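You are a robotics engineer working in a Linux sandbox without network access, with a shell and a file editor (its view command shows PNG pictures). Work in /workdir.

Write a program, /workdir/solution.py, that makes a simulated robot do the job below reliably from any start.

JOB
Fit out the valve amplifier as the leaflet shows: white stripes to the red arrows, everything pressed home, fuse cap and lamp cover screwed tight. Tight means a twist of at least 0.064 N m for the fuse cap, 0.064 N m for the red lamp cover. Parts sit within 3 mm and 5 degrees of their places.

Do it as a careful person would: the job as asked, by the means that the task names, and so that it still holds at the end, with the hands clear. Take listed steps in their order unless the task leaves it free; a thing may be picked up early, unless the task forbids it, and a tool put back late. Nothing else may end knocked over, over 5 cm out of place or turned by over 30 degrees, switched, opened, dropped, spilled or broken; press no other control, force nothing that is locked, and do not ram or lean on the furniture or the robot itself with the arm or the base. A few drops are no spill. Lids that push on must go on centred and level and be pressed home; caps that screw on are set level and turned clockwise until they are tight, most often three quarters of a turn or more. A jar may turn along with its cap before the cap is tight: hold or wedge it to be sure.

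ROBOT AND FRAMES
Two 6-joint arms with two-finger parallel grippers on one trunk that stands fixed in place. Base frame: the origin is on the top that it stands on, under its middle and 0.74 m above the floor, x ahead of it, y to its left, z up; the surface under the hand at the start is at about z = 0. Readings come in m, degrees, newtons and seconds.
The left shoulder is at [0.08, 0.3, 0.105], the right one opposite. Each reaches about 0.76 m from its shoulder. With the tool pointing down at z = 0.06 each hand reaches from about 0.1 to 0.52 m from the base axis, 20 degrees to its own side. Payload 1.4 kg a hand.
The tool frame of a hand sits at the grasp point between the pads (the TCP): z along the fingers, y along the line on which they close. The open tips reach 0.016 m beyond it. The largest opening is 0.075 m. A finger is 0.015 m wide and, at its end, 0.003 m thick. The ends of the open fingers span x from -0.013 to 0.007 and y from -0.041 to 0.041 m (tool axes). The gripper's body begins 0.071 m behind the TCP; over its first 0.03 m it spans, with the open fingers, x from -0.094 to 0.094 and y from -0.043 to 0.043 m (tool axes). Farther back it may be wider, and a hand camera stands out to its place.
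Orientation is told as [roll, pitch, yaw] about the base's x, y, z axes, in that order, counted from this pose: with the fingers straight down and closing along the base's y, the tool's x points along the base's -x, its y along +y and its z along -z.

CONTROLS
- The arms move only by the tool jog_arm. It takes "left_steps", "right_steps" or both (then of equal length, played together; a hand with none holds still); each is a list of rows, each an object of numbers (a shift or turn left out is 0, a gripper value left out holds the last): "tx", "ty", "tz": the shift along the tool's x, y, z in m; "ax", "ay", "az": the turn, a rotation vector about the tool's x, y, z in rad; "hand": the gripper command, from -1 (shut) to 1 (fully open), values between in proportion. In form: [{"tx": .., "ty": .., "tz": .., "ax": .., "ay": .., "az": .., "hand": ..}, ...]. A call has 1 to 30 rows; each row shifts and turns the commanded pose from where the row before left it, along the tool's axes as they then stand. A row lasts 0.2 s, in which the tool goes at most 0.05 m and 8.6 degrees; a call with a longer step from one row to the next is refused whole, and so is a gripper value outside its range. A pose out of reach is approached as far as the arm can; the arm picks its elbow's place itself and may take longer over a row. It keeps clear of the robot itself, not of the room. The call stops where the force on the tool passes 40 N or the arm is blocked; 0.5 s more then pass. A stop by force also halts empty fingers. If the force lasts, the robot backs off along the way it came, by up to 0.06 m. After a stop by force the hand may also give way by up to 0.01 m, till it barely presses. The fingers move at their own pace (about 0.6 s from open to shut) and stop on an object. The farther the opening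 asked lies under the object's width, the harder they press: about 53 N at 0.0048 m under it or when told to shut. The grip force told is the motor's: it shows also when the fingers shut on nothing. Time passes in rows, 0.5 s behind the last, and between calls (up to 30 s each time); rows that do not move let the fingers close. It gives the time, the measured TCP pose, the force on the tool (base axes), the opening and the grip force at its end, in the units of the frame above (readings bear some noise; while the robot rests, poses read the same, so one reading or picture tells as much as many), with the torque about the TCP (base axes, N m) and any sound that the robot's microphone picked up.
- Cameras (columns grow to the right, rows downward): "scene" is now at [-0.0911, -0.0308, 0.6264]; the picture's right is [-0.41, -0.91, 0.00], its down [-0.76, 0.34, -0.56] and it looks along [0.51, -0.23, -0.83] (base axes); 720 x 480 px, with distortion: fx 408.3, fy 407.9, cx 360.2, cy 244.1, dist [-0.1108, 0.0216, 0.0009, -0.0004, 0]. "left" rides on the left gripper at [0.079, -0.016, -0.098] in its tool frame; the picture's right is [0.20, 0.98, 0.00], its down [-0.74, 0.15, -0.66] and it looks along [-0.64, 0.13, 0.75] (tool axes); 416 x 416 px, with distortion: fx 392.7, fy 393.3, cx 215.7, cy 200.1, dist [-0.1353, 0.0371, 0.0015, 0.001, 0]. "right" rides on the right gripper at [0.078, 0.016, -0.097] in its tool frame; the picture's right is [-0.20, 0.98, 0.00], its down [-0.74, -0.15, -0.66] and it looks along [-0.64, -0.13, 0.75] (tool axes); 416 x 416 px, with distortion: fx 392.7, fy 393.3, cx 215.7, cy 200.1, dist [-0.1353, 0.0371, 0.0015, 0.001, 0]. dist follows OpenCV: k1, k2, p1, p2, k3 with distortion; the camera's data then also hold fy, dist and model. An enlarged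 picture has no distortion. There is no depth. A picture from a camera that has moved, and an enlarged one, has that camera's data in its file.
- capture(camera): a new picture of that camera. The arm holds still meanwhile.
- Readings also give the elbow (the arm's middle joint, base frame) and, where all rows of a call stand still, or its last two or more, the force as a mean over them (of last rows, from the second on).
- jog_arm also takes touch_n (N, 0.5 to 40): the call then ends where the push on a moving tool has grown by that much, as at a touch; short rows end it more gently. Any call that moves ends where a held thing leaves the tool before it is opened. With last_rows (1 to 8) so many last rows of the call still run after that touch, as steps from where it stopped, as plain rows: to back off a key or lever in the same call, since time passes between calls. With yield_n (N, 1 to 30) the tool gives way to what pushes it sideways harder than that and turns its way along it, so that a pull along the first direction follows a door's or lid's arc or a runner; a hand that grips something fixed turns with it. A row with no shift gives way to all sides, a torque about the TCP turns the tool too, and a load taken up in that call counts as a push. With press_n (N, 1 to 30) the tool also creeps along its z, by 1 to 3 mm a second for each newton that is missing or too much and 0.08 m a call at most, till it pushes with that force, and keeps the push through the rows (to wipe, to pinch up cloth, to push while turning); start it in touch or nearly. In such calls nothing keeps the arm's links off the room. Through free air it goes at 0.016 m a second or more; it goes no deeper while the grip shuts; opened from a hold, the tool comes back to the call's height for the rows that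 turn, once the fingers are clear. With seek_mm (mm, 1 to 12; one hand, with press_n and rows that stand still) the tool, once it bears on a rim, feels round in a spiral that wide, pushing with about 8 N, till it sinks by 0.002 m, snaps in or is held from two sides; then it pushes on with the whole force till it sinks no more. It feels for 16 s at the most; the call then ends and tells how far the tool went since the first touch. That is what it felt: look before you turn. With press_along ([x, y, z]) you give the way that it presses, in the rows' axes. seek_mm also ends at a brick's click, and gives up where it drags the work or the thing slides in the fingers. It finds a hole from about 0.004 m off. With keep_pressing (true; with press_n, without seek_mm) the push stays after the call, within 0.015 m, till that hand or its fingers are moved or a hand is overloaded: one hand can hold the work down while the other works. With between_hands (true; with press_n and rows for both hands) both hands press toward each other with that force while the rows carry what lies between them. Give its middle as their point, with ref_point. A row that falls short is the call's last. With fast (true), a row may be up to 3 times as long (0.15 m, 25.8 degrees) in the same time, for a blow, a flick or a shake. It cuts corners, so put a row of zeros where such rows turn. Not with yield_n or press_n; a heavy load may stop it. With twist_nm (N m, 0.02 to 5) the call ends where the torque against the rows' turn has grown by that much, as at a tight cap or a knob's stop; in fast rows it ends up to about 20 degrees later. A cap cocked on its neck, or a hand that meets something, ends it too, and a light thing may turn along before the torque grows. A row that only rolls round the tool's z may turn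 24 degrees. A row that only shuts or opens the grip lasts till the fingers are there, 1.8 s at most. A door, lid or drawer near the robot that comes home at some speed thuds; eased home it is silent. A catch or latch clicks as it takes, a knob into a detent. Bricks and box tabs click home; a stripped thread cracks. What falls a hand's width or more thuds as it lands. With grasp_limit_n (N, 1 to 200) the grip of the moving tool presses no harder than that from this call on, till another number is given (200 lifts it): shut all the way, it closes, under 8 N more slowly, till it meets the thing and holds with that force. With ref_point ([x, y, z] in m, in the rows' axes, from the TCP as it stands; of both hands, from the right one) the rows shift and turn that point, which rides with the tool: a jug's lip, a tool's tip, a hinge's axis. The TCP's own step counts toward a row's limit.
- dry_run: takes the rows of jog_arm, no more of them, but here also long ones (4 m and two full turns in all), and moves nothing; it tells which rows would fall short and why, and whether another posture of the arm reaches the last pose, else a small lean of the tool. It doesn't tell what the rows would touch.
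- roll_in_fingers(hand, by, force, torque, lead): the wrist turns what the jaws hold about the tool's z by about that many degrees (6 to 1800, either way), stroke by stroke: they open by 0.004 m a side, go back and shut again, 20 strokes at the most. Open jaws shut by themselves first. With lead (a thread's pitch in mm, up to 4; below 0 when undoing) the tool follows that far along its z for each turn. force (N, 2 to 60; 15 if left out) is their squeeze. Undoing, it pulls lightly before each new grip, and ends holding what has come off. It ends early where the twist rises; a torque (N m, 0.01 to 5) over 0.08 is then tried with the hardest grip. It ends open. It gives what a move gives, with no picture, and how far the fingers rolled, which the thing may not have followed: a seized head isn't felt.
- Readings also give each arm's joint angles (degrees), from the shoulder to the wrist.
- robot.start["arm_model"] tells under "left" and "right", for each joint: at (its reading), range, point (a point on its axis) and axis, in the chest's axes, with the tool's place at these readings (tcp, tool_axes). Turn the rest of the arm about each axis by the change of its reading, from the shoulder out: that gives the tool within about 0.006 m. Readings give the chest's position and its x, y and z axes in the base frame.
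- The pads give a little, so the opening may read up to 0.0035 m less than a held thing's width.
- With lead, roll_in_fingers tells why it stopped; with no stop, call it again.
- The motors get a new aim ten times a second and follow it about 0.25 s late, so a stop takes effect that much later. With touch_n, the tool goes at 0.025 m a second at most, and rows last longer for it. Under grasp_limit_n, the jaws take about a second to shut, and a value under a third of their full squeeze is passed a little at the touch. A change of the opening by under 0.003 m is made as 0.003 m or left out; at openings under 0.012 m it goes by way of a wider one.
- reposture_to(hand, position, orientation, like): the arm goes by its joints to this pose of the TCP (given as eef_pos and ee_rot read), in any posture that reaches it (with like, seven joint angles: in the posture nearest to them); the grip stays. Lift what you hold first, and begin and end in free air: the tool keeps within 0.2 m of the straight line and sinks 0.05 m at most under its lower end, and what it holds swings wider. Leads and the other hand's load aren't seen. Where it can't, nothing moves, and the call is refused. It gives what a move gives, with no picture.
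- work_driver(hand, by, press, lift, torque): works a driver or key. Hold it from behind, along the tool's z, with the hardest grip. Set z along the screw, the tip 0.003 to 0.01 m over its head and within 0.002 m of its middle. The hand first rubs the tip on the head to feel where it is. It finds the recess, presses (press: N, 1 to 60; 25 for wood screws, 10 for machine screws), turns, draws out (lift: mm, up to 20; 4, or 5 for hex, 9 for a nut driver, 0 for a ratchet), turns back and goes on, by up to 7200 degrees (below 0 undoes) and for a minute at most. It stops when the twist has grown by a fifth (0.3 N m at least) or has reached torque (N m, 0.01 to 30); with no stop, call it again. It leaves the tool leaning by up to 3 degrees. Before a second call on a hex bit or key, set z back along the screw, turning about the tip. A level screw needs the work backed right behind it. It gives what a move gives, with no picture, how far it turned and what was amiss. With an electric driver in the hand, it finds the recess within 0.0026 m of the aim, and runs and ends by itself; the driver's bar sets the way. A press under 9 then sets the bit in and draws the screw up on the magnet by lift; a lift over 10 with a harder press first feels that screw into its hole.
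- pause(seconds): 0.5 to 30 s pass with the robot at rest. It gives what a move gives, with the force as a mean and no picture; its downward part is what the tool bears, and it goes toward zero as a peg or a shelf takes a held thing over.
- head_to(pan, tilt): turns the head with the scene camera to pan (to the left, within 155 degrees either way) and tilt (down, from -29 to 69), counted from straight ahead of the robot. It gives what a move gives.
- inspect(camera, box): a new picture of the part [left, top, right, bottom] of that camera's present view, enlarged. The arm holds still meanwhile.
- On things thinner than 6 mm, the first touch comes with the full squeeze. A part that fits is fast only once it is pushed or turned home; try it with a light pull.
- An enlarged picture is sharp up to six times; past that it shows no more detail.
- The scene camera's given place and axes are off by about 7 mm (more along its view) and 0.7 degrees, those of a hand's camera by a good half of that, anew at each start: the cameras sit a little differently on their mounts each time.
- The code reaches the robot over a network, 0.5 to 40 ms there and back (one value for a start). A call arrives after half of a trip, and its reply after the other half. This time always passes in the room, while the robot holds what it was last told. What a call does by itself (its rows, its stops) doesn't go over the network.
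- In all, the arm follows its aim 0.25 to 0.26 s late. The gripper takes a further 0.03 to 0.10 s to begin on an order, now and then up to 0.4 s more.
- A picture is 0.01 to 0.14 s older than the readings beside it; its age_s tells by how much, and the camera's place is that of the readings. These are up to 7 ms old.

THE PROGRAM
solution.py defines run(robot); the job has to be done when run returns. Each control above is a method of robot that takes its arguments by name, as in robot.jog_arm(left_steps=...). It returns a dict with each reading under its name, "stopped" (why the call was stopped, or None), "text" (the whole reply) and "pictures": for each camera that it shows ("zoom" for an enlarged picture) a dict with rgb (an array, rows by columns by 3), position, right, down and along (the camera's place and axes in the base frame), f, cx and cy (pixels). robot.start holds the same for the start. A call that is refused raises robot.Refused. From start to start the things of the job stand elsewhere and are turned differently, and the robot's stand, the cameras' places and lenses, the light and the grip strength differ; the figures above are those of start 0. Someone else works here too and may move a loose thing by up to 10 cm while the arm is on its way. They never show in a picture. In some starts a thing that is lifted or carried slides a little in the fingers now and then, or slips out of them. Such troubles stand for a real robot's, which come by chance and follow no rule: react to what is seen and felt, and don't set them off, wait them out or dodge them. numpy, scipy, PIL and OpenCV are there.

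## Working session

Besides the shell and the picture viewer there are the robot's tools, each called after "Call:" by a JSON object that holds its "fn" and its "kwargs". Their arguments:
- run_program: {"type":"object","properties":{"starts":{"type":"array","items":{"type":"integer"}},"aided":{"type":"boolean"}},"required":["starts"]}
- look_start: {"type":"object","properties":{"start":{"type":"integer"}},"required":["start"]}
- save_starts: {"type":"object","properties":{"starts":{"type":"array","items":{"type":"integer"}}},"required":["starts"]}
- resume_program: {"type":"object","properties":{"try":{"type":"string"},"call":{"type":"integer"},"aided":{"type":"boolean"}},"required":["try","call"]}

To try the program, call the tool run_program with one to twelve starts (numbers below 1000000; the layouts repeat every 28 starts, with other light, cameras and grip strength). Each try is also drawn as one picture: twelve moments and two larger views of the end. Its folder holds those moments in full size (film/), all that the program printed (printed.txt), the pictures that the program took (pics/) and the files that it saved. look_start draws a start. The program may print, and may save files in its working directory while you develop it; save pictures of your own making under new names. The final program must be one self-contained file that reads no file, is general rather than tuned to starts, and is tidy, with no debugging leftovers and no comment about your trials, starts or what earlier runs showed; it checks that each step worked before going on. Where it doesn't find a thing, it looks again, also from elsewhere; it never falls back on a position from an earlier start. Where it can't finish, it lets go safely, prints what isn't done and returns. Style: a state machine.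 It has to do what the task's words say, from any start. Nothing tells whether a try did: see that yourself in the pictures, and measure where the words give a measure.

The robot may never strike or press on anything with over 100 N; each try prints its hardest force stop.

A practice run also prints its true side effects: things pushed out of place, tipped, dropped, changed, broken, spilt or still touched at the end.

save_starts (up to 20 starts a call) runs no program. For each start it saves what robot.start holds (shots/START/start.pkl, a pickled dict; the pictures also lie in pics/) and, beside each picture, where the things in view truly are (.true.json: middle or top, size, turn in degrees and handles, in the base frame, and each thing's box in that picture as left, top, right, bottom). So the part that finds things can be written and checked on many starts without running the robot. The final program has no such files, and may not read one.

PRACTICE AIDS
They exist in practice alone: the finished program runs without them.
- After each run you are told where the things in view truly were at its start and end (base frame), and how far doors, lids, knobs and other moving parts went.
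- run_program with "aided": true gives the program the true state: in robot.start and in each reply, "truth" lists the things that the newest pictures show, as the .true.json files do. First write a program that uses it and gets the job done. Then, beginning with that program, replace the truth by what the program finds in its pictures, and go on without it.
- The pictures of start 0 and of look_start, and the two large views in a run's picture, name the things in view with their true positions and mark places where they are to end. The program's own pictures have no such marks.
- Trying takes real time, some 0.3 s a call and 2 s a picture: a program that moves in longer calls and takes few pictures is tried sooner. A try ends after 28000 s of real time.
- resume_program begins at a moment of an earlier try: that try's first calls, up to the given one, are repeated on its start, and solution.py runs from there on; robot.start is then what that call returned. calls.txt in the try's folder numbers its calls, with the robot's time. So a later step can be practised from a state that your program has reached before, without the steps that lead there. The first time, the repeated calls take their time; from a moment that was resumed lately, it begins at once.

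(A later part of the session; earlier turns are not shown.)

Call:
{"fn": "run_program", "kwargs": {"starts": [0,1,9,18], "aided": true}}

```text
start 0: the program ran to its end; ended at 1432 s after 1060 calls; force stops 0; side effects: none; picture: runs/025_start0/film.png
truly, at the start (base frame, m): white fuse middle [0.283, -0.529, 0.024], turned -86.0 degrees; pilot bulb middle [0.181, -0.356, 0.013], turned -17.0 degrees; tall valve middle [0.213, -0.066, 0.015], turned 26.0 degrees; tall valve middle [0.15, 0.044, 0.015], turned -47.0 degrees; rectifier valve middle [0.391, 0.041, 0.063], turned -90.0 degrees; blue capacitor middle [0.541, 0.01, 0.017], turned -58.0 degrees; blue capacitor middle [0.465, -0.098, 0.016], turned -145.0 degrees; short valve middle [0.126, -0.209, 0.014], turned -171.0 degrees; short valve middle [0.487, -0.154, 0.014], turned -94.0 degrees; short valve middle [0.475, -0.213, 0.014], turned 36.0 degrees; valve shield middle [0.474, -0.571, 0.025], turned -74.0 degrees; valve shield middle [0.344, -0.703, 0.018], turned -149.0 degrees; valve shield middle [0.166, -0.663, 0.018], turned 175.0 degrees; fuse cap middle [0.609, -0.657, 0.009], turned 76.0 degrees; cream knob middle [0.433, -0.689, 0.009], turned 165.0 degrees; cream knob middle [0.19, -0.559, 0.009], turned -74.0 degrees
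truly, at the end (base frame, m): white fuse middle [0.285, -0.379, 0.058], turned 149.0 degrees; tall valve middle [0.403, -0.244, 0.095], turned -91.0 degrees; tall valve middle [0.403, -0.182, 0.095], turned -91.0 degrees; rectifier valve middle [0.403, -0.31, 0.1], turned -89.0 degrees; blue capacitor middle [0.339, -0.402, 0.086], turned -90.0 degrees; blue capacitor middle [0.339, -0.34, 0.086], turned -90.0 degrees; short valve middle [0.339, -0.266, 0.083], turned -89.0 degrees; short valve middle [0.339, -0.142, 0.083], turned -89.0 degrees; short valve middle [0.339, -0.204, 0.083], turned -90.0 degrees; valve shield middle [0.339, -0.266, 0.09], turned -179.0 degrees; valve shield middle [0.339, -0.142, 0.09], turned 165.0 degrees; valve shield middle [0.339, -0.204, 0.09], turned 54.0 degrees; fuse cap middle [0.277, -0.364, 0.085], turned 137.0 degrees; cream knob middle [0.277, -0.232, 0.068], turned -133.0 degrees; cream knob middle [0.277, -0.128, 0.068], turned -156.0 degrees; cream knob middle [0.277, -0.284, 0.068], turned -145.0 degrees
carry: a pose is out of the right arm's reach
grasp: what the fingers hold does not look like the short valve
approach: no short valve shows where it was expected
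insert: the left arm has stopped: stopped in row 4 (left hand): the arm was blocked; the commanded pose is now the measured one
insert: the valve shield does not go home
carry: a pose is out of the right arm's reach
insert: a pose is out of the right arm's reach
insert: the left arm has stopped: stopped in row 4 (left hand): the arm was blocked; the commanded pose is now the measured one
confirm: the white fuse does not show in its seat
approach: a pose is out of the right arm's reach

start 1: the program ran to its end; ended at 1377 s after 987 calls; force stops 0; side effects: none; picture: runs/025_start1/film.png
truly, at the start (base frame, m): white fuse middle [0.268, -0.538, 0.024], turned -90.0 degrees; tall valve middle [0.533, 0.03, 0.015], turned -57.0 degrees; tall valve middle [0.157, 0.087, 0.015], turned -118.0 degrees; rectifier valve middle [0.512, -0.041, 0.018], turned -169.0 degrees; blue capacitor middle [0.347, 0.122, 0.017], turned 86.0 degrees; blue capacitor middle [0.483, -0.178, 0.017], turned -32.0 degrees; short valve middle [0.171, -0.176, 0.014], turned 6.0 degrees; short valve middle [0.122, -0.045, 0.014], turned 176.0 degrees; short valve middle [0.055, -0.114, 0.014], turned -87.0 degrees; valve shield middle [0.58, -0.596, 0.017], turned -179.0 degrees; valve shield middle [0.419, -0.601, 0.026], turned -160.0 degrees; valve shield middle [0.484, -0.266, 0.018], turned 77.0 degrees; fuse cap middle [0.606, -0.634, 0.009], turned 49.0 degrees; red lamp cover middle [0.325, -0.543, 0.016], turned 108.0 degrees; cream knob middle [0.144, -0.321, 0.009], turned 171.0 degrees; cream knob middle [0.329, -0.702, 0.009], turned 132.0 degrees
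truly, at the end (base frame, m): tall valve middle [0.403, -0.244, 0.096], turned -80.0 degrees; tall valve middle [0.403, -0.182, 0.095], turned -89.0 degrees; rectifier valve middle [0.403, -0.31, 0.1], turned -90.0 degrees; blue capacitor middle [0.339, -0.402, 0.086], turned -90.0 degrees; blue capacitor middle [0.339, -0.34, 0.086], turned -89.0 degrees; short valve middle [0.339, -0.142, 0.083], turned -89.0 degrees; short valve middle [0.339, -0.204, 0.083], turned -89.0 degrees; short valve middle [0.339, -0.266, 0.084], turned -103.0 degrees; valve shield middle [0.58, -0.596, 0.017], turned -179.0 degrees; valve shield middle [0.204, 0.123, 0.035], turned 82.0 degrees; red lamp cover middle [0.325, -0.543, 0.016], turned 108.0 degrees; cream knob middle [0.144, -0.321, 0.009], turned 171.0 degrees; cream knob middle [0.484, -0.424, 0.009], turned 71.0 degrees
insert: the valve shield does not go home
carry: a pose is out of the right arm's reach
insert: the valve shield does not go home
insert: the valve shield does not go home
insert: the valve shield does not go home
carry: a pose is out of the right arm's reach
insert: the valve shield does not go home
insert: the valve shield does not go home
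insert: the valve shield does not go home
insert: the valve shield does not go home
insert: the valve shield does not go home
insert: the valve shield does not go home
insert: a pose is out of the right arm's reach
carry: a pose is out of the right arm's reach
insert: the valve shield does not go home
approach: the valve shield does not show from above the hold
Not done: step 5, a valve shield.
Not done: step 5, a valve shield.
Not done: step 5, a valve shield.
Not done: step 6, a white fuse.
Not done: step 6, a pilot bulb.
Not done: step 7, a fuse cap.
Not done: step 7, a red lamp cover.
Not done: step 8, a cream knob.
Not done: step 8, a cream knob.
Not done: step 8, a cream knob.
Not done: step 8, a cream knob.

start 9: the program ran to its end; ended at 748 s after 541 calls; force stops 0; side effects: none; picture: runs/025_start9/film.png
truly, at the start (base frame, m): pilot bulb middle [0.204, -0.451, 0.013], turned -40.0 degrees; tall valve middle [0.157, 0.105, 0.015], turned -64.0 degrees; tall valve middle [0.215, -0.051, 0.015], turned -37.0 degrees; rectifier valve middle [0.391, 0.141, 0.063], turned -90.0 degrees; blue capacitor middle [0.502, 0.074, 0.017], turned 174.0 degrees; blue capacitor middle [0.47, 0.202, 0.017], turned -90.0 degrees; short valve middle [0.216, -0.116, 0.014], turned -12.0 degrees; short valve middle [0.088, -0.063, 0.014], turned 120.0 degrees; short valve middle [0.553, 0.141, 0.014], turned 88.0 degrees; valve shield middle [0.375, -0.453, 0.026], turned -65.0 degrees; valve shield middle [0.255, -0.612, 0.018], turned 108.0 degrees; valve shield middle [0.613, -0.49, 0.018], turned 109.0 degrees; fuse cap middle [0.191, -0.267, 0.009], turned 89.0 degrees; red lamp cover middle [0.22, -0.193, 0.009], turned 111.0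 degrees; cream knob middle [0.145, -0.216, 0.009], turned -39.0 degrees; cream knob middle [0.471, -0.592, 0.009], turned -14.0 degrees
truly, at the end (base frame, m): tall valve middle [0.403, -0.082, 0.095], turned -90.0 degrees; tall valve middle [0.403, -0.144, 0.095], turned -91.0 degrees; rectifier valve middle [0.403, -0.21, 0.1], turned -88.0 degrees; blue capacitor middle [0.306, 0.113, 0.039], turned -37.0 degrees; blue capacitor middle [0.339, -0.302, 0.086], turned -93.0 degrees; short valve middle [0.219, -0.117, 0.014], turned -20.0 degrees; short valve middle [0.088, -0.063, 0.014], turned 120.0 degrees; short valve middle [0.553, 0.141, 0.014], turned 88.0 degrees; fuse cap middle [0.191, -0.267, 0.009], turned 89.0 degrees; red lamp cover middle [0.22, -0.193, 0.009], turned 111.0 degrees; cream knob middle [0.145, -0.216, 0.009], turned -39.0 degrees
set_down: the blue capacitor does not go in
set_down: the blue capacitor does not go in
set_down: the left arm has stopped: stopped in row 3 (left hand): the held thing left the tool; the commanded pose is now the measured one
Not done: step 3, a blue capacitor.
Not done: step 4, a short valve.
Not done: step 4, a short valve.
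Not done: step 4, a short valve.
Not done: step 5, a valve shield.
Not done: step 5, a valve shield.
Not done: step 5, a valve shield.
Not done: step 6, a white fuse.
Not done: step 6, a pilot bulb.
Not done: step 7, a fuse cap.
Not done: step 7, a red lamp cover.
Not done: step 8, a cream knob.
Not done: step 8, a cream knob.
Not done: step 8, a cream knob.
Not done: step 8, a cream knob.

start 18: the program ran to its end; ended at 1471 s after 1054 calls; force stops 1, the hardest at 40 N; side effects: none; picture: runs/025_start18/film.png
truly, at the start (base frame, m): white fuse middle [0.231, -0.524, 0.024], turned -92.0 degrees; tall valve middle [0.478, -0.088, 0.015], turned 139.0 degrees; tall valve middle [0.489, -0.195, 0.015], turned -31.0 degrees; rectifier valve middle [0.127, -0.012, 0.017], turned 65.0 degrees; blue capacitor middle [0.163, -0.163, 0.017], turned -151.0 degrees; blue capacitor middle [0.282, 0.109, 0.017], turned -140.0 degrees; short valve middle [0.19, -0.348, 0.014], turned -94.0 degrees; short valve middle [0.267, 0.041, 0.046], turned -90.0 degrees; short valve middle [0.193, 0.103, 0.014], turned -113.0 degrees; valve shield middle [0.154, -0.429, 0.018], turned -64.0 degrees; valve shield middle [0.5, -0.741, 0.018], turned -74.0 degrees; valve shield middle [0.348, -0.547, 0.026], turned 177.0 degrees; fuse cap middle [0.517, -0.53, 0.009], turned -34.0 degrees; red lamp cover middle [0.32, -0.654, 0.008], turned -75.0 degrees; cream knob middle [0.602, -0.54, 0.009], turned -127.0 degrees; cream knob middle [0.464, -0.584, 0.01], turned 73.0 degrees
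truly, at the end (base frame, m): white fuse middle [0.231, -0.524, 0.024], turned -92.0 degrees; tall valve middle [0.403, -0.244, 0.095], turned -91.0 degrees; tall valve middle [0.403, -0.182, 0.095], turned -91.0 degrees; rectifier valve middle [0.403, -0.31, 0.1], turned -89.0 degrees; blue capacitor middle [0.339, -0.34, 0.086], turned -89.0 degrees; blue capacitor middle [0.339, -0.402, 0.086], turned -90.0 degrees; short valve middle [0.339, -0.266, 0.083], turned -89.0 degrees; short valve middle [0.363, -0.072, 0.014], turned -90.0 degrees; short valve middle [0.339, -0.204, 0.084], turned -98.0 degrees; valve shield middle [0.187, -0.083, 0.035], turned -121.0 degrees; valve shield middle [0.339, -0.266, 0.09], turned -144.0 degrees; cream knob middle [0.602, -0.54, 0.009], turned -127.0 degrees; cream knob middle [0.464, -0.584, 0.01], turned 73.0 degrees
approach: the tall valve does not show from above the hold
set_down: the blue capacitor does not go in
approach: no hold on the blue capacitor stays good
insert: the stripe of the blue capacitor does not show
set_down: the short valve does not go in
insert: the left arm has stopped: stopped in row 4 (left hand): the arm was blocked; the commanded pose is now the measured one
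insert: the valve shield does not go home
insert: the valve shield sits too differently in the fingers
insert: the valve shield does not go home
insert: the right arm has stopped: stopped in row 3 (right hand): the force on the tool passed its limit at 40 N (the readings are from after the stop); the commanded pose is now the measured one
insert: the valve shield does not go home
insert: the valve shield does not go home
insert: the valve shield does not go home
insert: the valve shield does not go home
insert: the valve shield does not go home
recover: a pose is out of reach
Not done: step 5, a valve shield.
Not done: step 5, a valve shield.
Not done: step 6, a white fuse.
Not done: step 6, a pilot bulb.
Not done: step 7, a fuse cap.
Not done: step 7, a red lamp cover.
Not done: step 8, a cream knob.
Not done: step 8, a cream knob.
Not done: step 8, a cream knob.
Not done: step 8, a cream knob.
```

```bash
cd /workdir; cp -r src bak/src_1355; ls runs | tail -8; wc -l src/*.py
```

```text
024_start2
024_start21
024_start4
024_start9
025_start0
025_start1
025_start18
025_start9
   194 src/10_geometry.py
   331 src/20_calibration.py
   227 src/30_rig.py
   249 src/40_space.py
   319 src/50_parts.py
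   401 src/60_vision.py
   207 src/65_edges.py
   338 src/70_plan.py
   296 src/80_eyes.py
   254 src/85_hands.py
   275 src/90_job.py
  3091 total
```

```bash
cd /workdir; cat src/85_hands.py
```

```text
# ----------------------------------------------------------------------------
# Taking parts, putting them down and fitting them
# ----------------------------------------------------------------------------

SCREWING_SQUEEZE, TIGHT_TWIST, MOST_TURNS = 20.0, 0.085, 6
SLANT, LIGHT_PUSH, ENTRY_TRIES = 12 * DEG, 2.0, 5


class Hands:
    """The work of the hand that holds a part."""

    def __init__(self, rig, bench, arms, eyes):
        self.rig, self.bench, self.arms, self.eyes = rig, bench, arms, eyes
        self.opening, self.width = FULL_OPENING, 0.0

    def settle_at(self, tool, speed=0.06, tolerance=0.0015):
        """Glides to a pose and makes up for what the arm stays short of it."""
        rig, side = self.rig, self.arms.side
        lead = rig.lead_toward(side, tool)
        rig.glide(side, tool, speed, lead)
        if np.linalg.norm(rig.tool(side)[:3, 3] - tool[:3, 3]) > tolerance:
            rig.glide(side, tool, speed, np.clip(lead + joints_for(side, tool) - rig.joints(side), -3 * JOINT_LAG, 3 * JOINT_LAG))

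    def come_to(self, pick):
        """Brings the open hand from just short of a hold into it."""
        rig, side = self.rig, pick.side
        self.opening = pick.opening
        if abs(rig.aim[side] - pick.opening) > 0.002:
            rig.set_fingers(side, pick.opening)
        rig.glide(side, shifted(pick.tool, 0.7 * pick.way))
        self.settle_at(pick.tool)

    def take(self, part, pick):
        rig, arms, side = self.rig, self.arms, pick.side
        self.come_to(pick)
        rig.set_fingers(side, 0.0)
        grip, height = pinched(part.kind, inverse(rig.tool(side)) @ part.frame)
        self.width = rig.width(side)
        if not part.kind.radius_at(height) < self.width < pick.opening - 0.003:
            raise Trouble(f"the fingers did not close on the {part.kind.name}")
        arms.held, arms.grip, part.handled = part, grip, True

    def holds(self):
        return self.arms.held is not None and self.rig.width(self.arms.side) > 0.6 * self.width

    def make_sure_of_hold(self):
        if not self.holds():
            raise Trouble(f"the {self.arms.held.kind.name} has slipped out of the fingers")

    def lift(self, straight):
        """Draws the part straight up by so much, or else takes the best way into the clear."""
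        rig, side = self.rig, self.arms.side
        tool = rig.tool(side)
        way = straight * UP if straight else way_off(rig.calibration, self.arms.router(side, self.width), tool, HOVER)[0]
        rig.glide(side, shifted(tool, way), 0.06)
        self.arms.follow()
        self.make_sure_of_hold()

    def let_go(self):
        rig, arms, part = self.rig, self.arms, self.arms.held
        rig.ease(arms.side)
        rig.set_fingers(arms.side, self.opening)
        arms.held = None
        self.back_off(part)

    def back_off(self, part):
        rig, side = self.rig, self.arms.side
        tool = rig.tool(side)
        way, _ = way_from(rig.calibration, self.bench, part, side, self.opening, tool)
        rig.glide(side, shifted(tool, way))

    def put_back(self, pick):
        """Returns what the hand holds to where it was taken."""
        self.settle_at(pick.tool, 0.04, 0.004)
        self.arms.follow()
        self.let_go()

    def lookouts(self, place, frame):
        """Tool poses from which to aim at a place: right over it, or first drawn back if the part would hide it."""
        arms, calibration = self.arms, self.rig.calibration
        over = shifted(frame, place.lift * UP) @ inverse(arms.grip)
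        if isinstance(place, (Hole, Seat)) and over[2, 0] > 0.45:
            tools = shifted(over, np.array([[0.0], [0.02]]) * UP - (0.026 + arms.held.kind.radius) * unit(over[:3, 0] * (1, 1, 0)))
            yield from tools[room_for(calibration, arms.router(arms.side, self.width), tools) > 0.005][:1]
        yield over

    def aim(self, place, frame, level=None):
        """Looks at the held part and its place; returns the pose in which it is to end there."""
        bench, part, foot = self.bench, self.arms.held, frame[:3, 3]
        self.make_sure_of_hold()
        if isinstance(place, Rest):
            sight = self.eyes.look_in_hand(level=level)
            if isinstance(place, Hole):
                bench.rack = fit_rack(sight, bench.rack, 0.008)[0]
                foot = bench.hole_near(foot)
        else:
            post = np.array([*foot[:2], DECK_Z])
            sight = self.eyes.look_in_hand(post + 0.01 * np.vstack([circle(4), 2.5 * UP]), level)
            if place.holder:
                foot = foot + self.eyes.find_holder(sight, place.holder, post) - post
        keyed = isinstance(place, Seat) and part.kind.stripe
        return along_axis(frame[:3, 2], foot, (frame if keyed else part.frame)[:3, 0])

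    def line_up(self, place, frame):
        """Moves the part until it shows right over its place; returns the pose in which it is to end."""
        rig, arms = self.rig, self.arms
        for _ in range(3):
            frame = self.aim(place, frame)
            column = shifted(frame @ inverse(arms.grip), np.linspace(place.lift, 0, 4)[:, None] * UP)
            step = step_between(rig.tool(arms.side), column[0])
            room = room_for(rig.calibration, empty_hand(arms.side, self.width, self.bench.obstacles([arms.held])), column)
            if room.min() < 0 or np.linalg.norm(step[3:]) > 30 * DEG:
                raise Trouble(f"the {arms.held.kind.name} sits too differently in the fingers")
            if np.linalg.norm(step[:3]) < 0.005 and np.linalg.norm(step[3:]) < 5 * DEG:
                break
            rig.glide(arms.side, column[0], lead=rig.lead_toward(arms.side, column[0]))
        return frame

    def lower_in(self, place, frame):
        """Lowers the part straight toward its pose, stirring it where it is held up; returns whether it has got past the rim."""
        rig, arms, level = self.rig, self.arms, frame[2, 3]
        above, past = shifted(frame, (place.rim + 0.004 - level) * UP) @ inverse(arms.grip), place.rim - min(0.4 * (place.rim - level), 0.005)
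        descent = Descent(rig, arms.side, arms.grip[:3, 3], above)
        descent.hover_at(above, place.play / 2)
        height = descent.feel_down(place.rim, level)
        for radius in (0.0015 + place.play, 0.0015 + 2 * place.play):
            if height > past:
                height = self.stir(frame, height, radius)
        return height < past

    def stir(self, frame, height, radius):
        """Draws the foot round in a circle under a light push, and follows it down if it drops; returns how high it then is."""
        rig, side, foot = self.rig, self.arms.side, self.arms.grip[:3, 3]
        middle = shifted(frame, (height - frame[2, 3]) * UP) @ inverse(self.arms.grip)
        ways = circle(8)[np.arange(11) % 8]
        rig.jog(side, [bent(side, joints_for(side, shifted(middle, radius * way)), foot, LIGHT_PUSH * (0.7 * np.cross(UP, way) - 2 * UP))
                       for way in [*ways, 0 * UP]])
        lower = rig.push(side, foot, 3 * LIGHT_PUSH)
        if lower < height - 0.002:
            rig.glide(side, shifted(rig.tool(side), np.clip(frame[2, 3] - lower - 0.001, -0.012, -0.002) * UP), 0.025)
        return apply(rig.tool(side), foot)[2]

    def slanted(self, place, frame, way, tilt, along, height):
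        """The tool's pose with the part leaning by a share of the slant, and its foot so far along a way and so high."""
        turn = Rotation.from_rotvec(tilt * np.copysign(SLANT, place.slide) * np.cross(UP, way)).as_matrix()
        return pose(turn @ frame[:3, :3], np.append(frame[:2, 3], height) + along * way) @ inverse(self.arms.grip)

    def slides(self, place, frame):
        """The ways along which the arm has room to slide the part in."""
        arms, reach = self.arms, abs(place.slide)
        ahead = unit(np.cross(self.rig.tool(arms.side)[:3, 1], UP))
        router = empty_hand(arms.side, self.width, self.bench.obstacles([arms.held]))
        ways = [ahead, -ahead, np.cross(UP, ahead), np.cross(ahead, UP)] if reach else []
        return [way for way in ways if room_for(self.rig.calibration, router, np.array(
            [self.slanted(place, frame, way, 1, along, place.rim + up) for along, up in ((-reach, 0.01), (reach / 2, -0.003))])).min() > 0.002]

    def slide_in(self, place, frame, way):
        """Draws the leaning part over the rim until its edge catches in the hole, and rights it; returns whether it is in."""
        rig, side, foot, reach = self.rig, self.arms.side, self.arms.grip[:3, 3], abs(place.slide)

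        def posture(tilt, along, height, force=0 * UP):
            return bent(side, joints_for(side, self.slanted(place, frame, way, tilt, along * reach, height)), foot, force)

        top = place.rim + 0.003 + 1.5 * reach * np.sin(SLANT)
        above, near = posture(1, -1, top + 0.005), posture(1, -1, top)
        lead = np.clip(near - above, -JOINT_LAG, JOINT_LAG)
        downward = [near, posture(1, -1, (top + place.rim) / 2), posture(1, -1, place.rim - 0.001),
                    posture(1, -1, place.rim - 0.001, -LIGHT_PUSH / 2 * UP)]
        rig.jog(side, [posture(0.5, -0.5, top + 0.003), above, above, *(downward + lead)])
        touch = min(apply(rig.tool(side), foot)[2], place.rim + 0.002) - 0.001
        rig.jog(side, [posture(1, 1.4 * share - 1, touch, LIGHT_PUSH * (share * way - UP)) for share in (0.25, 0.5, 0.75, 1)]
                + [posture(tilt, 0.4, touch - 0.002 * (1 - tilt), LIGHT_PUSH * (way - UP)) for tilt in (0.75, 0.5, 0.25, 0, 0)])
        height = rig.push(side, foot, 2 * LIGHT_PUSH)
        if height > max(touch - 0.0028, place.rim - 0.005):
            return False
        rig.glide(side, shifted(rig.tool(side), min(frame[2, 3] - height - 0.001, -0.002) * UP), 0.025)
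        return apply(rig.tool(side), foot)[2] < max(touch - 0.0055, frame[2, 3] + 0.003)

    def feed_in(self, place, frame):
        """Gets the part past the rim of its place in light touches, with a new look after each miss."""
        for attempt in range(ENTRY_TRIES):
            ways = self.slides(place, frame)
            if self.slide_in(place, frame, ways[attempt % len(ways)]) if ways else self.lower_in(place, frame):
                return
            frame = self.aim(place, frame, place.rim)
        raise Trouble(f"the {self.arms.held.kind.name} does not go in")

    def put_down(self, rest, frame):
        arms, part = self.arms, self.arms.held
        if isinstance(rest, Hole):
            frame = self.line_up(rest, frame)
            self.feed_in(rest, frame)
        else:
            try:
                frame = self.line_up(rest, frame)
            except Mistaken:
                part.handled = part.oriented = False
            self.settle_at(shifted(frame, -0.0015 * UP) @ inverse(arms.grip), 0.04, 0.004)
        self.make_sure_of_hold()
        arms.follow()
        part.move_to(frame[:3, 3], frame[:3, 2])
        part.examined = part.handled and frame[2, 2] > 0.99
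        self.let_go()

    def press_home(self, seat):
        """Pushes ever harder until the part snaps in, if it is one that does, or else has come down to its level."""
        rig, arms, snaps = self.rig, self.arms, seat.push > 10
        for force in (9, 18, seat.push, seat.push + 4, seat.push + 8) if snaps else (seat.push, 2 * seat.push):
            if "snap" in rig.heard if snaps else apply(rig.tool(arms.side), arms.grip[:3, 3])[2] < seat.level + 0.002:
                return
            rig.push(arms.side, arms.grip[:3, 3], force)
            self.make_sure_of_hold()
        arms.follow()
        if "snap" not in rig.heard if snaps else arms.held.frame[2, 3] > seat.level + 0.004:
            raise Trouble(f"the {arms.held.kind.name} does not go home")

    def insert(self, seat, frame):
        part = self.arms.held
        frame = self.line_up(seat, frame)
        if part.kind.stripe and not part.stripe_seen:
            raise Trouble(f"the stripe of the {part.kind.name} does not show")
        self.rig.heard = ""
        self.feed_in(seat, frame)
        self.press_home(seat)
        return frame

    def screw_tight(self, part, pick, arc):
        """Turns a cap clockwise in strokes along an arc of tool poses, until it holds a twist in two strokes running.

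        The twist is what the torque drops by when the fingers open; the rest is the joints' friction.
        """
        rig, side = self.rig, pick.side
        ahead, back = joints_for(side, shifted(arc, -0.003 * UP)), joints_for(side, arc)
        self.come_to(pick)
        turned, frictions, twists = 0.0, [], [0.0]
        while turned < MOST_TURNS * 2 * np.pi:
            rig.set_fingers(side, 0.0, SCREWING_SQUEEZE)
            if not part.kind.radius < rig.width(side) < pick.opening - 0.003:
                raise Trouble(f"the fingers did not close on the {part.kind.name}")
            for rows in np.array_split(np.arange(len(arc))[::-2][::-1], 1 + len(arc) // 12):
                rig.jog(side, ahead[rows], fast=True)
                torque = rig.twist(side)
                if frictions and torque - np.median(frictions) > TIGHT_TWIST:
                    break
            rig.set_fingers(side, pick.opening)
            frictions.append(rig.twist(side))
            twists.append(torque - np.median(frictions))
            turned += rows[-1] * ARC_STEP
            if min(twists[-2:]) > TIGHT_TWIST:
                return self.back_off(part)
            rig.jog(side, np.concatenate([back[rows[-1]::-3], back[[0, 0]]]), fast=True)
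        raise Trouble(f"the {part.kind.name} does not get tight")
```

```bash
cd /workdir; cat src/90_job.py
```

```text
# ----------------------------------------------------------------------------
# The job
# ----------------------------------------------------------------------------

MOST_SETBACKS, MOST_SETBACKS_OF_SEAT, MOST_LEGS = 40, 8, 90


class State(enum.Enum):
    """Each state is worked by the job's method of that name, which returns the next state."""

    PREPARE = "prepare"
    SURVEY = "survey"
    SEARCH = "search"
    CHOOSE = "choose"
    APPROACH = "approach"
    GRASP = "grasp"
    CARRY = "carry"
    SET_DOWN = "set_down"
    INSERT = "insert"
    FASTEN = "fasten"
    CONFIRM = "confirm"
    RECOVER = "recover"
    FINISH = "finish"
    DONE = "done"


class Job:
    def __init__(self, robot):
        self.rig, self.seats = Rig(robot), leaflet_seats()
        self.bench = self.arms = self.eyes = self.hands = None
        self.seat = self.plan = self.pick = self.place = self.frame = self.goal = None
        self.may_seat = self.may_rack = self.calibrated = False
        self.failed_in = None
        self.setbacks = self.legs = 0

    def run(self):
        state = State.PREPARE
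        while state is not State.DONE:
            try:
                state = getattr(self, state.value)()
            except Trouble as trouble:
                print(f"{state.value}: {trouble}")
                self.setbacks += 1
                self.failed_in = self.failed_in if state is State.RECOVER else state
                state = State.RECOVER if self.setbacks < MOST_SETBACKS else State.FINISH

    @property
    def part(self):
        return self.plan.part

    def future_solids(self, seats):
        return [solid for seat in seats if not seat.done for solid in Part(seat.kind, seat.frame(self.bench.chassis)).solids()]

    def plan_for(self, part, seat):
        return Plan(self.rig.calibration, self.bench, part, [seat], self.future_solids(self.seats))

    # Getting to know the bench

    def prepare(self):
        rig = self.rig
        place = find_chassis(rig.lenses["scene"])
        for y in (0.0, -0.3, 0.3):
            place = place or find_chassis(rig.turn_head(np.array([0.35, y, 0.0])))
        if place is None:
            print("The chassis is nowhere to be seen.")
            return State.FINISH
        rig.calibration.place_chassis(*place)
        self.bench = Bench(rig.calibration.chassis)
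        self.arms = Arms(rig, self.bench)
        self.eyes = Eyes(rig, self.bench, self.arms)
        self.hands = Hands(rig, self.bench, self.arms, self.eyes)
        self.arms.park_both()
        self.eyes.calibrate()
        self.calibrated = True
        return State.SURVEY

    def survey(self):
        self.arms.park_both()
        self.eyes.survey()
        return State.SEARCH

    def search(self):
        wanted = any(self.bench.missing(seat.kind) for seat in self.seats if not seat.done)
        return State.SEARCH if wanted and self.eyes.search() else State.CHOOSE

    # Choosing what to do next

    def choose(self):
        open_seats = [seat for seat in self.seats if not seat.done]
        due = [seat for seat in open_seats if seat.step == open_seats[0].step and seat.setbacks < MOST_SETBACKS_OF_SEAT]
        if not due or self.legs > MOST_LEGS:
            return State.FINISH
        self.seat = min(due, key=lambda seat: (seat.part is None, seat.setbacks // 2))
        if self.seat.part:
            return State.FASTEN
        for part in self.bench.loose():
            if part.sure and not part.safe and self.gets_shut_in(part) and self.move_aside(part):
                return State.APPROACH
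        parts = self.bench.loose(self.seat.kind)
        if not parts:
            self.seat.setbacks += 3
            return State.SURVEY
        choices = []
        for part in parts:
            plan = self.plan_for(part, self.seat)
            pick = plan.pick(True, self.rig)
            if pick and pick.cost < HOPELESS:
                choices.append((pick.cost + part.setbacks + 5 * (not part.sure), plan, pick))
        if choices:
            _, self.plan, self.pick = min(choices, key=lambda choice: choice[0])
            self.may_seat = True
            return State.APPROACH
        self.seat.setbacks += 1
        near = [(min(np.linalg.norm(other.middle - part.middle) for part in parts), other) for other in self.bench.loose()]
        for distance, other in sorted(near, key=lambda entry: entry[0]):
            if 0 < distance < 0.12 and self.move_aside(other):
                return State.APPROACH
        return State.CHOOSE

    def gets_shut_in(self, part):
        """Whether the parts that are fitted before this one would leave no good hold on it; it is asked only once."""
        own = [seat for seat in self.seats if seat.kind is part.kind and not seat.done]
        part.safe = True
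        if not own:
            return False
        before = self.future_solids([seat for seat in self.seats if seat.step <= own[0].step and own != [seat]])
        if gaps(before, part.middle[None] + 0.05 * UP, 0.09, floor=False) > 0.05:
            return False
        ways = Reaches(self.rig.calibration, self.bench.obstacles([part]) + before, part, [rest_of(part)[0]], grasps_of(part.kind), 0.3)
        return ways.cost.min(initial=np.inf) > 1.1

    def move_aside(self, part):
        """Plans to bring a part to a good rest before its turn; returns whether that can be done."""
        self.plan = self.plan_for(part, min((seat for seat in self.seats if seat.kind is part.kind), key=lambda seat: seat.done))
        self.may_seat = False
        self.pick = self.plan.pick(False, self.rig)
        return self.pick is not None and self.pick.cost < HOPELESS

    # One leg of a part's way

    def approach(self):
        """Looks at the part from just short of the hold, until the best hold is the one that the hand is at."""
        rig, arms, part = self.rig, self.arms, self.part
        self.legs += 1
        for _ in range(6):
            self.goal = self.pick.side, joints_for(self.pick.side, self.pick.tool)
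            hovers = part.examined and (part.oriented or part.kind is not SHIELD)
            if not hovers:
                self.eyes.examine(part)
                part.setbacks += part.kind is SHIELD and not part.oriented
            else:
                hover = shifted(self.pick.tool, self.pick.way)
                arms.travel(self.pick.side, joints_for(self.pick.side, hover), self.pick.opening)
                self.eyes.check(part)
            self.pick = self.plan.pick(self.may_seat, rig)
            if self.pick is None:
                raise Trouble(f"there is no hold on the {part.kind.name}")
            step = step_between(rig.tool(arms.side), shifted(self.pick.tool, self.pick.way))
            if hovers and self.pick.side == arms.side and np.linalg.norm(step[:3]) < 0.02 and np.linalg.norm(step[3:]) < 20 * DEG:
                return State.GRASP
        raise Trouble(f"no hold on the {part.kind.name} stays good")

    def grasp(self):
        part, hands = self.part, self.hands
        straight = 0.025 * (part.in_rack or part.in_stand)
        self.may_rack = True
        hands.take(part, self.pick)
        hands.lift(straight)
        try:
            self.eyes.look_in_hand()
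        except Mistaken:
            hands.put_back(self.pick)
            part.handled = part.oriented = False
            raise
        return State.CARRY

    def carry(self):
        arms = self.arms
        for self.place, self.frame in itertools.islice(self.plan.puts(arms.side, self.pick.opening, arms.grip, self.may_seat, self.may_rack), 12):
            self.goal = arms.side, joints_for(arms.side, self.frame @ inverse(arms.grip))
            for tool in self.hands.lookouts(self.place, self.frame):
                if arms.can_reach(joints_for(arms.side, tool)):
                    arms.travel(arms.side, joints_for(arms.side, tool))
                    return State.SET_DOWN if isinstance(self.place, Rest) else State.INSERT
        raise Trouble(f"there is no place for the {self.part.kind.name} as it is held")

    def set_down(self):
        self.hands.put_down(self.place, self.frame)
        return State.CHOOSE

    def insert(self):
        self.frame = self.hands.insert(self.seat, self.frame)
        self.part.frame = self.frame
        self.hands.let_go()
        return State.CONFIRM

    def confirm(self):
        part, seat = self.part, self.seat
        frame = self.eyes.find_seated(part)
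        if "snap" not in self.rig.heard and (frame is None or frame[2, 3] > seat.level + 0.005):
            print(f"confirm: the {part.kind.name} does not show in its seat")
        seat.part, seat.done, part.fitted = part, seat.kind not in (CAP, COVER), True
        return State.CHOOSE

    def fasten(self):
        rig, arms, part = self.rig, self.arms, self.seat.part
        hold = turning_hold(rig.calibration, self.bench, part)
        if hold is None:
            raise Trouble(f"there is no room to turn the {part.kind.name}")
        pick, arc = hold
        part.shunned.append((pick.side, joints_for(pick.side, pick.tool)))
        arms.travel(pick.side, joints_for(pick.side, shifted(pick.tool, pick.way)), pick.opening)
        frame = self.eyes.find_seated(part)
        shift = 0 * UP if frame is None else (frame[:3, 3] - part.frame[:3, 3]) * (1, 1, 0)
        pick.tool = shifted(pick.tool, shift)
        self.hands.screw_tight(part, pick, shifted(arc, shift))
        self.eyes.find_seated(part)
        self.seat.done = True
        return State.CHOOSE

    # When something has not worked

    def recover(self):
        rig, arms, hands = self.rig, self.arms, self.hands
        if not self.calibrated:
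            return State.PREPARE if self.setbacks < 3 else State.FINISH
        if self.failed_in in (State.SURVEY, State.SEARCH, State.CHOOSE):
            return State.CHOOSE
        if self.failed_in is State.FASTEN:
            self.seat.setbacks += 1
            rig.set_fingers(arms.side, max(hands.opening, rig.width(arms.side)))
            hands.back_off(self.seat.part)
            return State.CHOOSE
        part = self.part
        if self.goal:
            part.shunned.append(self.goal)
            part.setbacks += 1
            self.seat.setbacks += self.may_seat
        self.goal = None
        if hands.holds():
            if self.failed_in in (State.SET_DOWN, State.INSERT):
                arms.follow()
                hands.lift(max(self.frame[2, 3] + self.place.lift - part.frame[2, 3], 0.002))
                self.may_seat, self.may_rack = False, self.may_rack and self.failed_in is State.INSERT
            self.failed_in = State.CARRY
            return State.CARRY
        if arms.held:
            self.eyes.give_up(arms.held)
            arms.held = None
        if self.failed_in is not State.APPROACH:
            rig.set_fingers(arms.side, hands.opening)
            hands.back_off(part)
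        part.examined = False
        return State.SEARCH

    def finish(self):
        try:
            if self.hands and self.hands.holds():
                self.may_seat = self.may_rack = False
                self.carry()
                self.set_down()
            if self.arms:
                self.arms.park_both()
        except Trouble as trouble:
            print(f"finish: {trouble}")
        for seat in self.seats:
            if not seat.done:
                print(f"Not done: step {seat.step}, a {seat.kind.name}.")
        return State.DONE


def run(robot):
    Job(robot).run()
```

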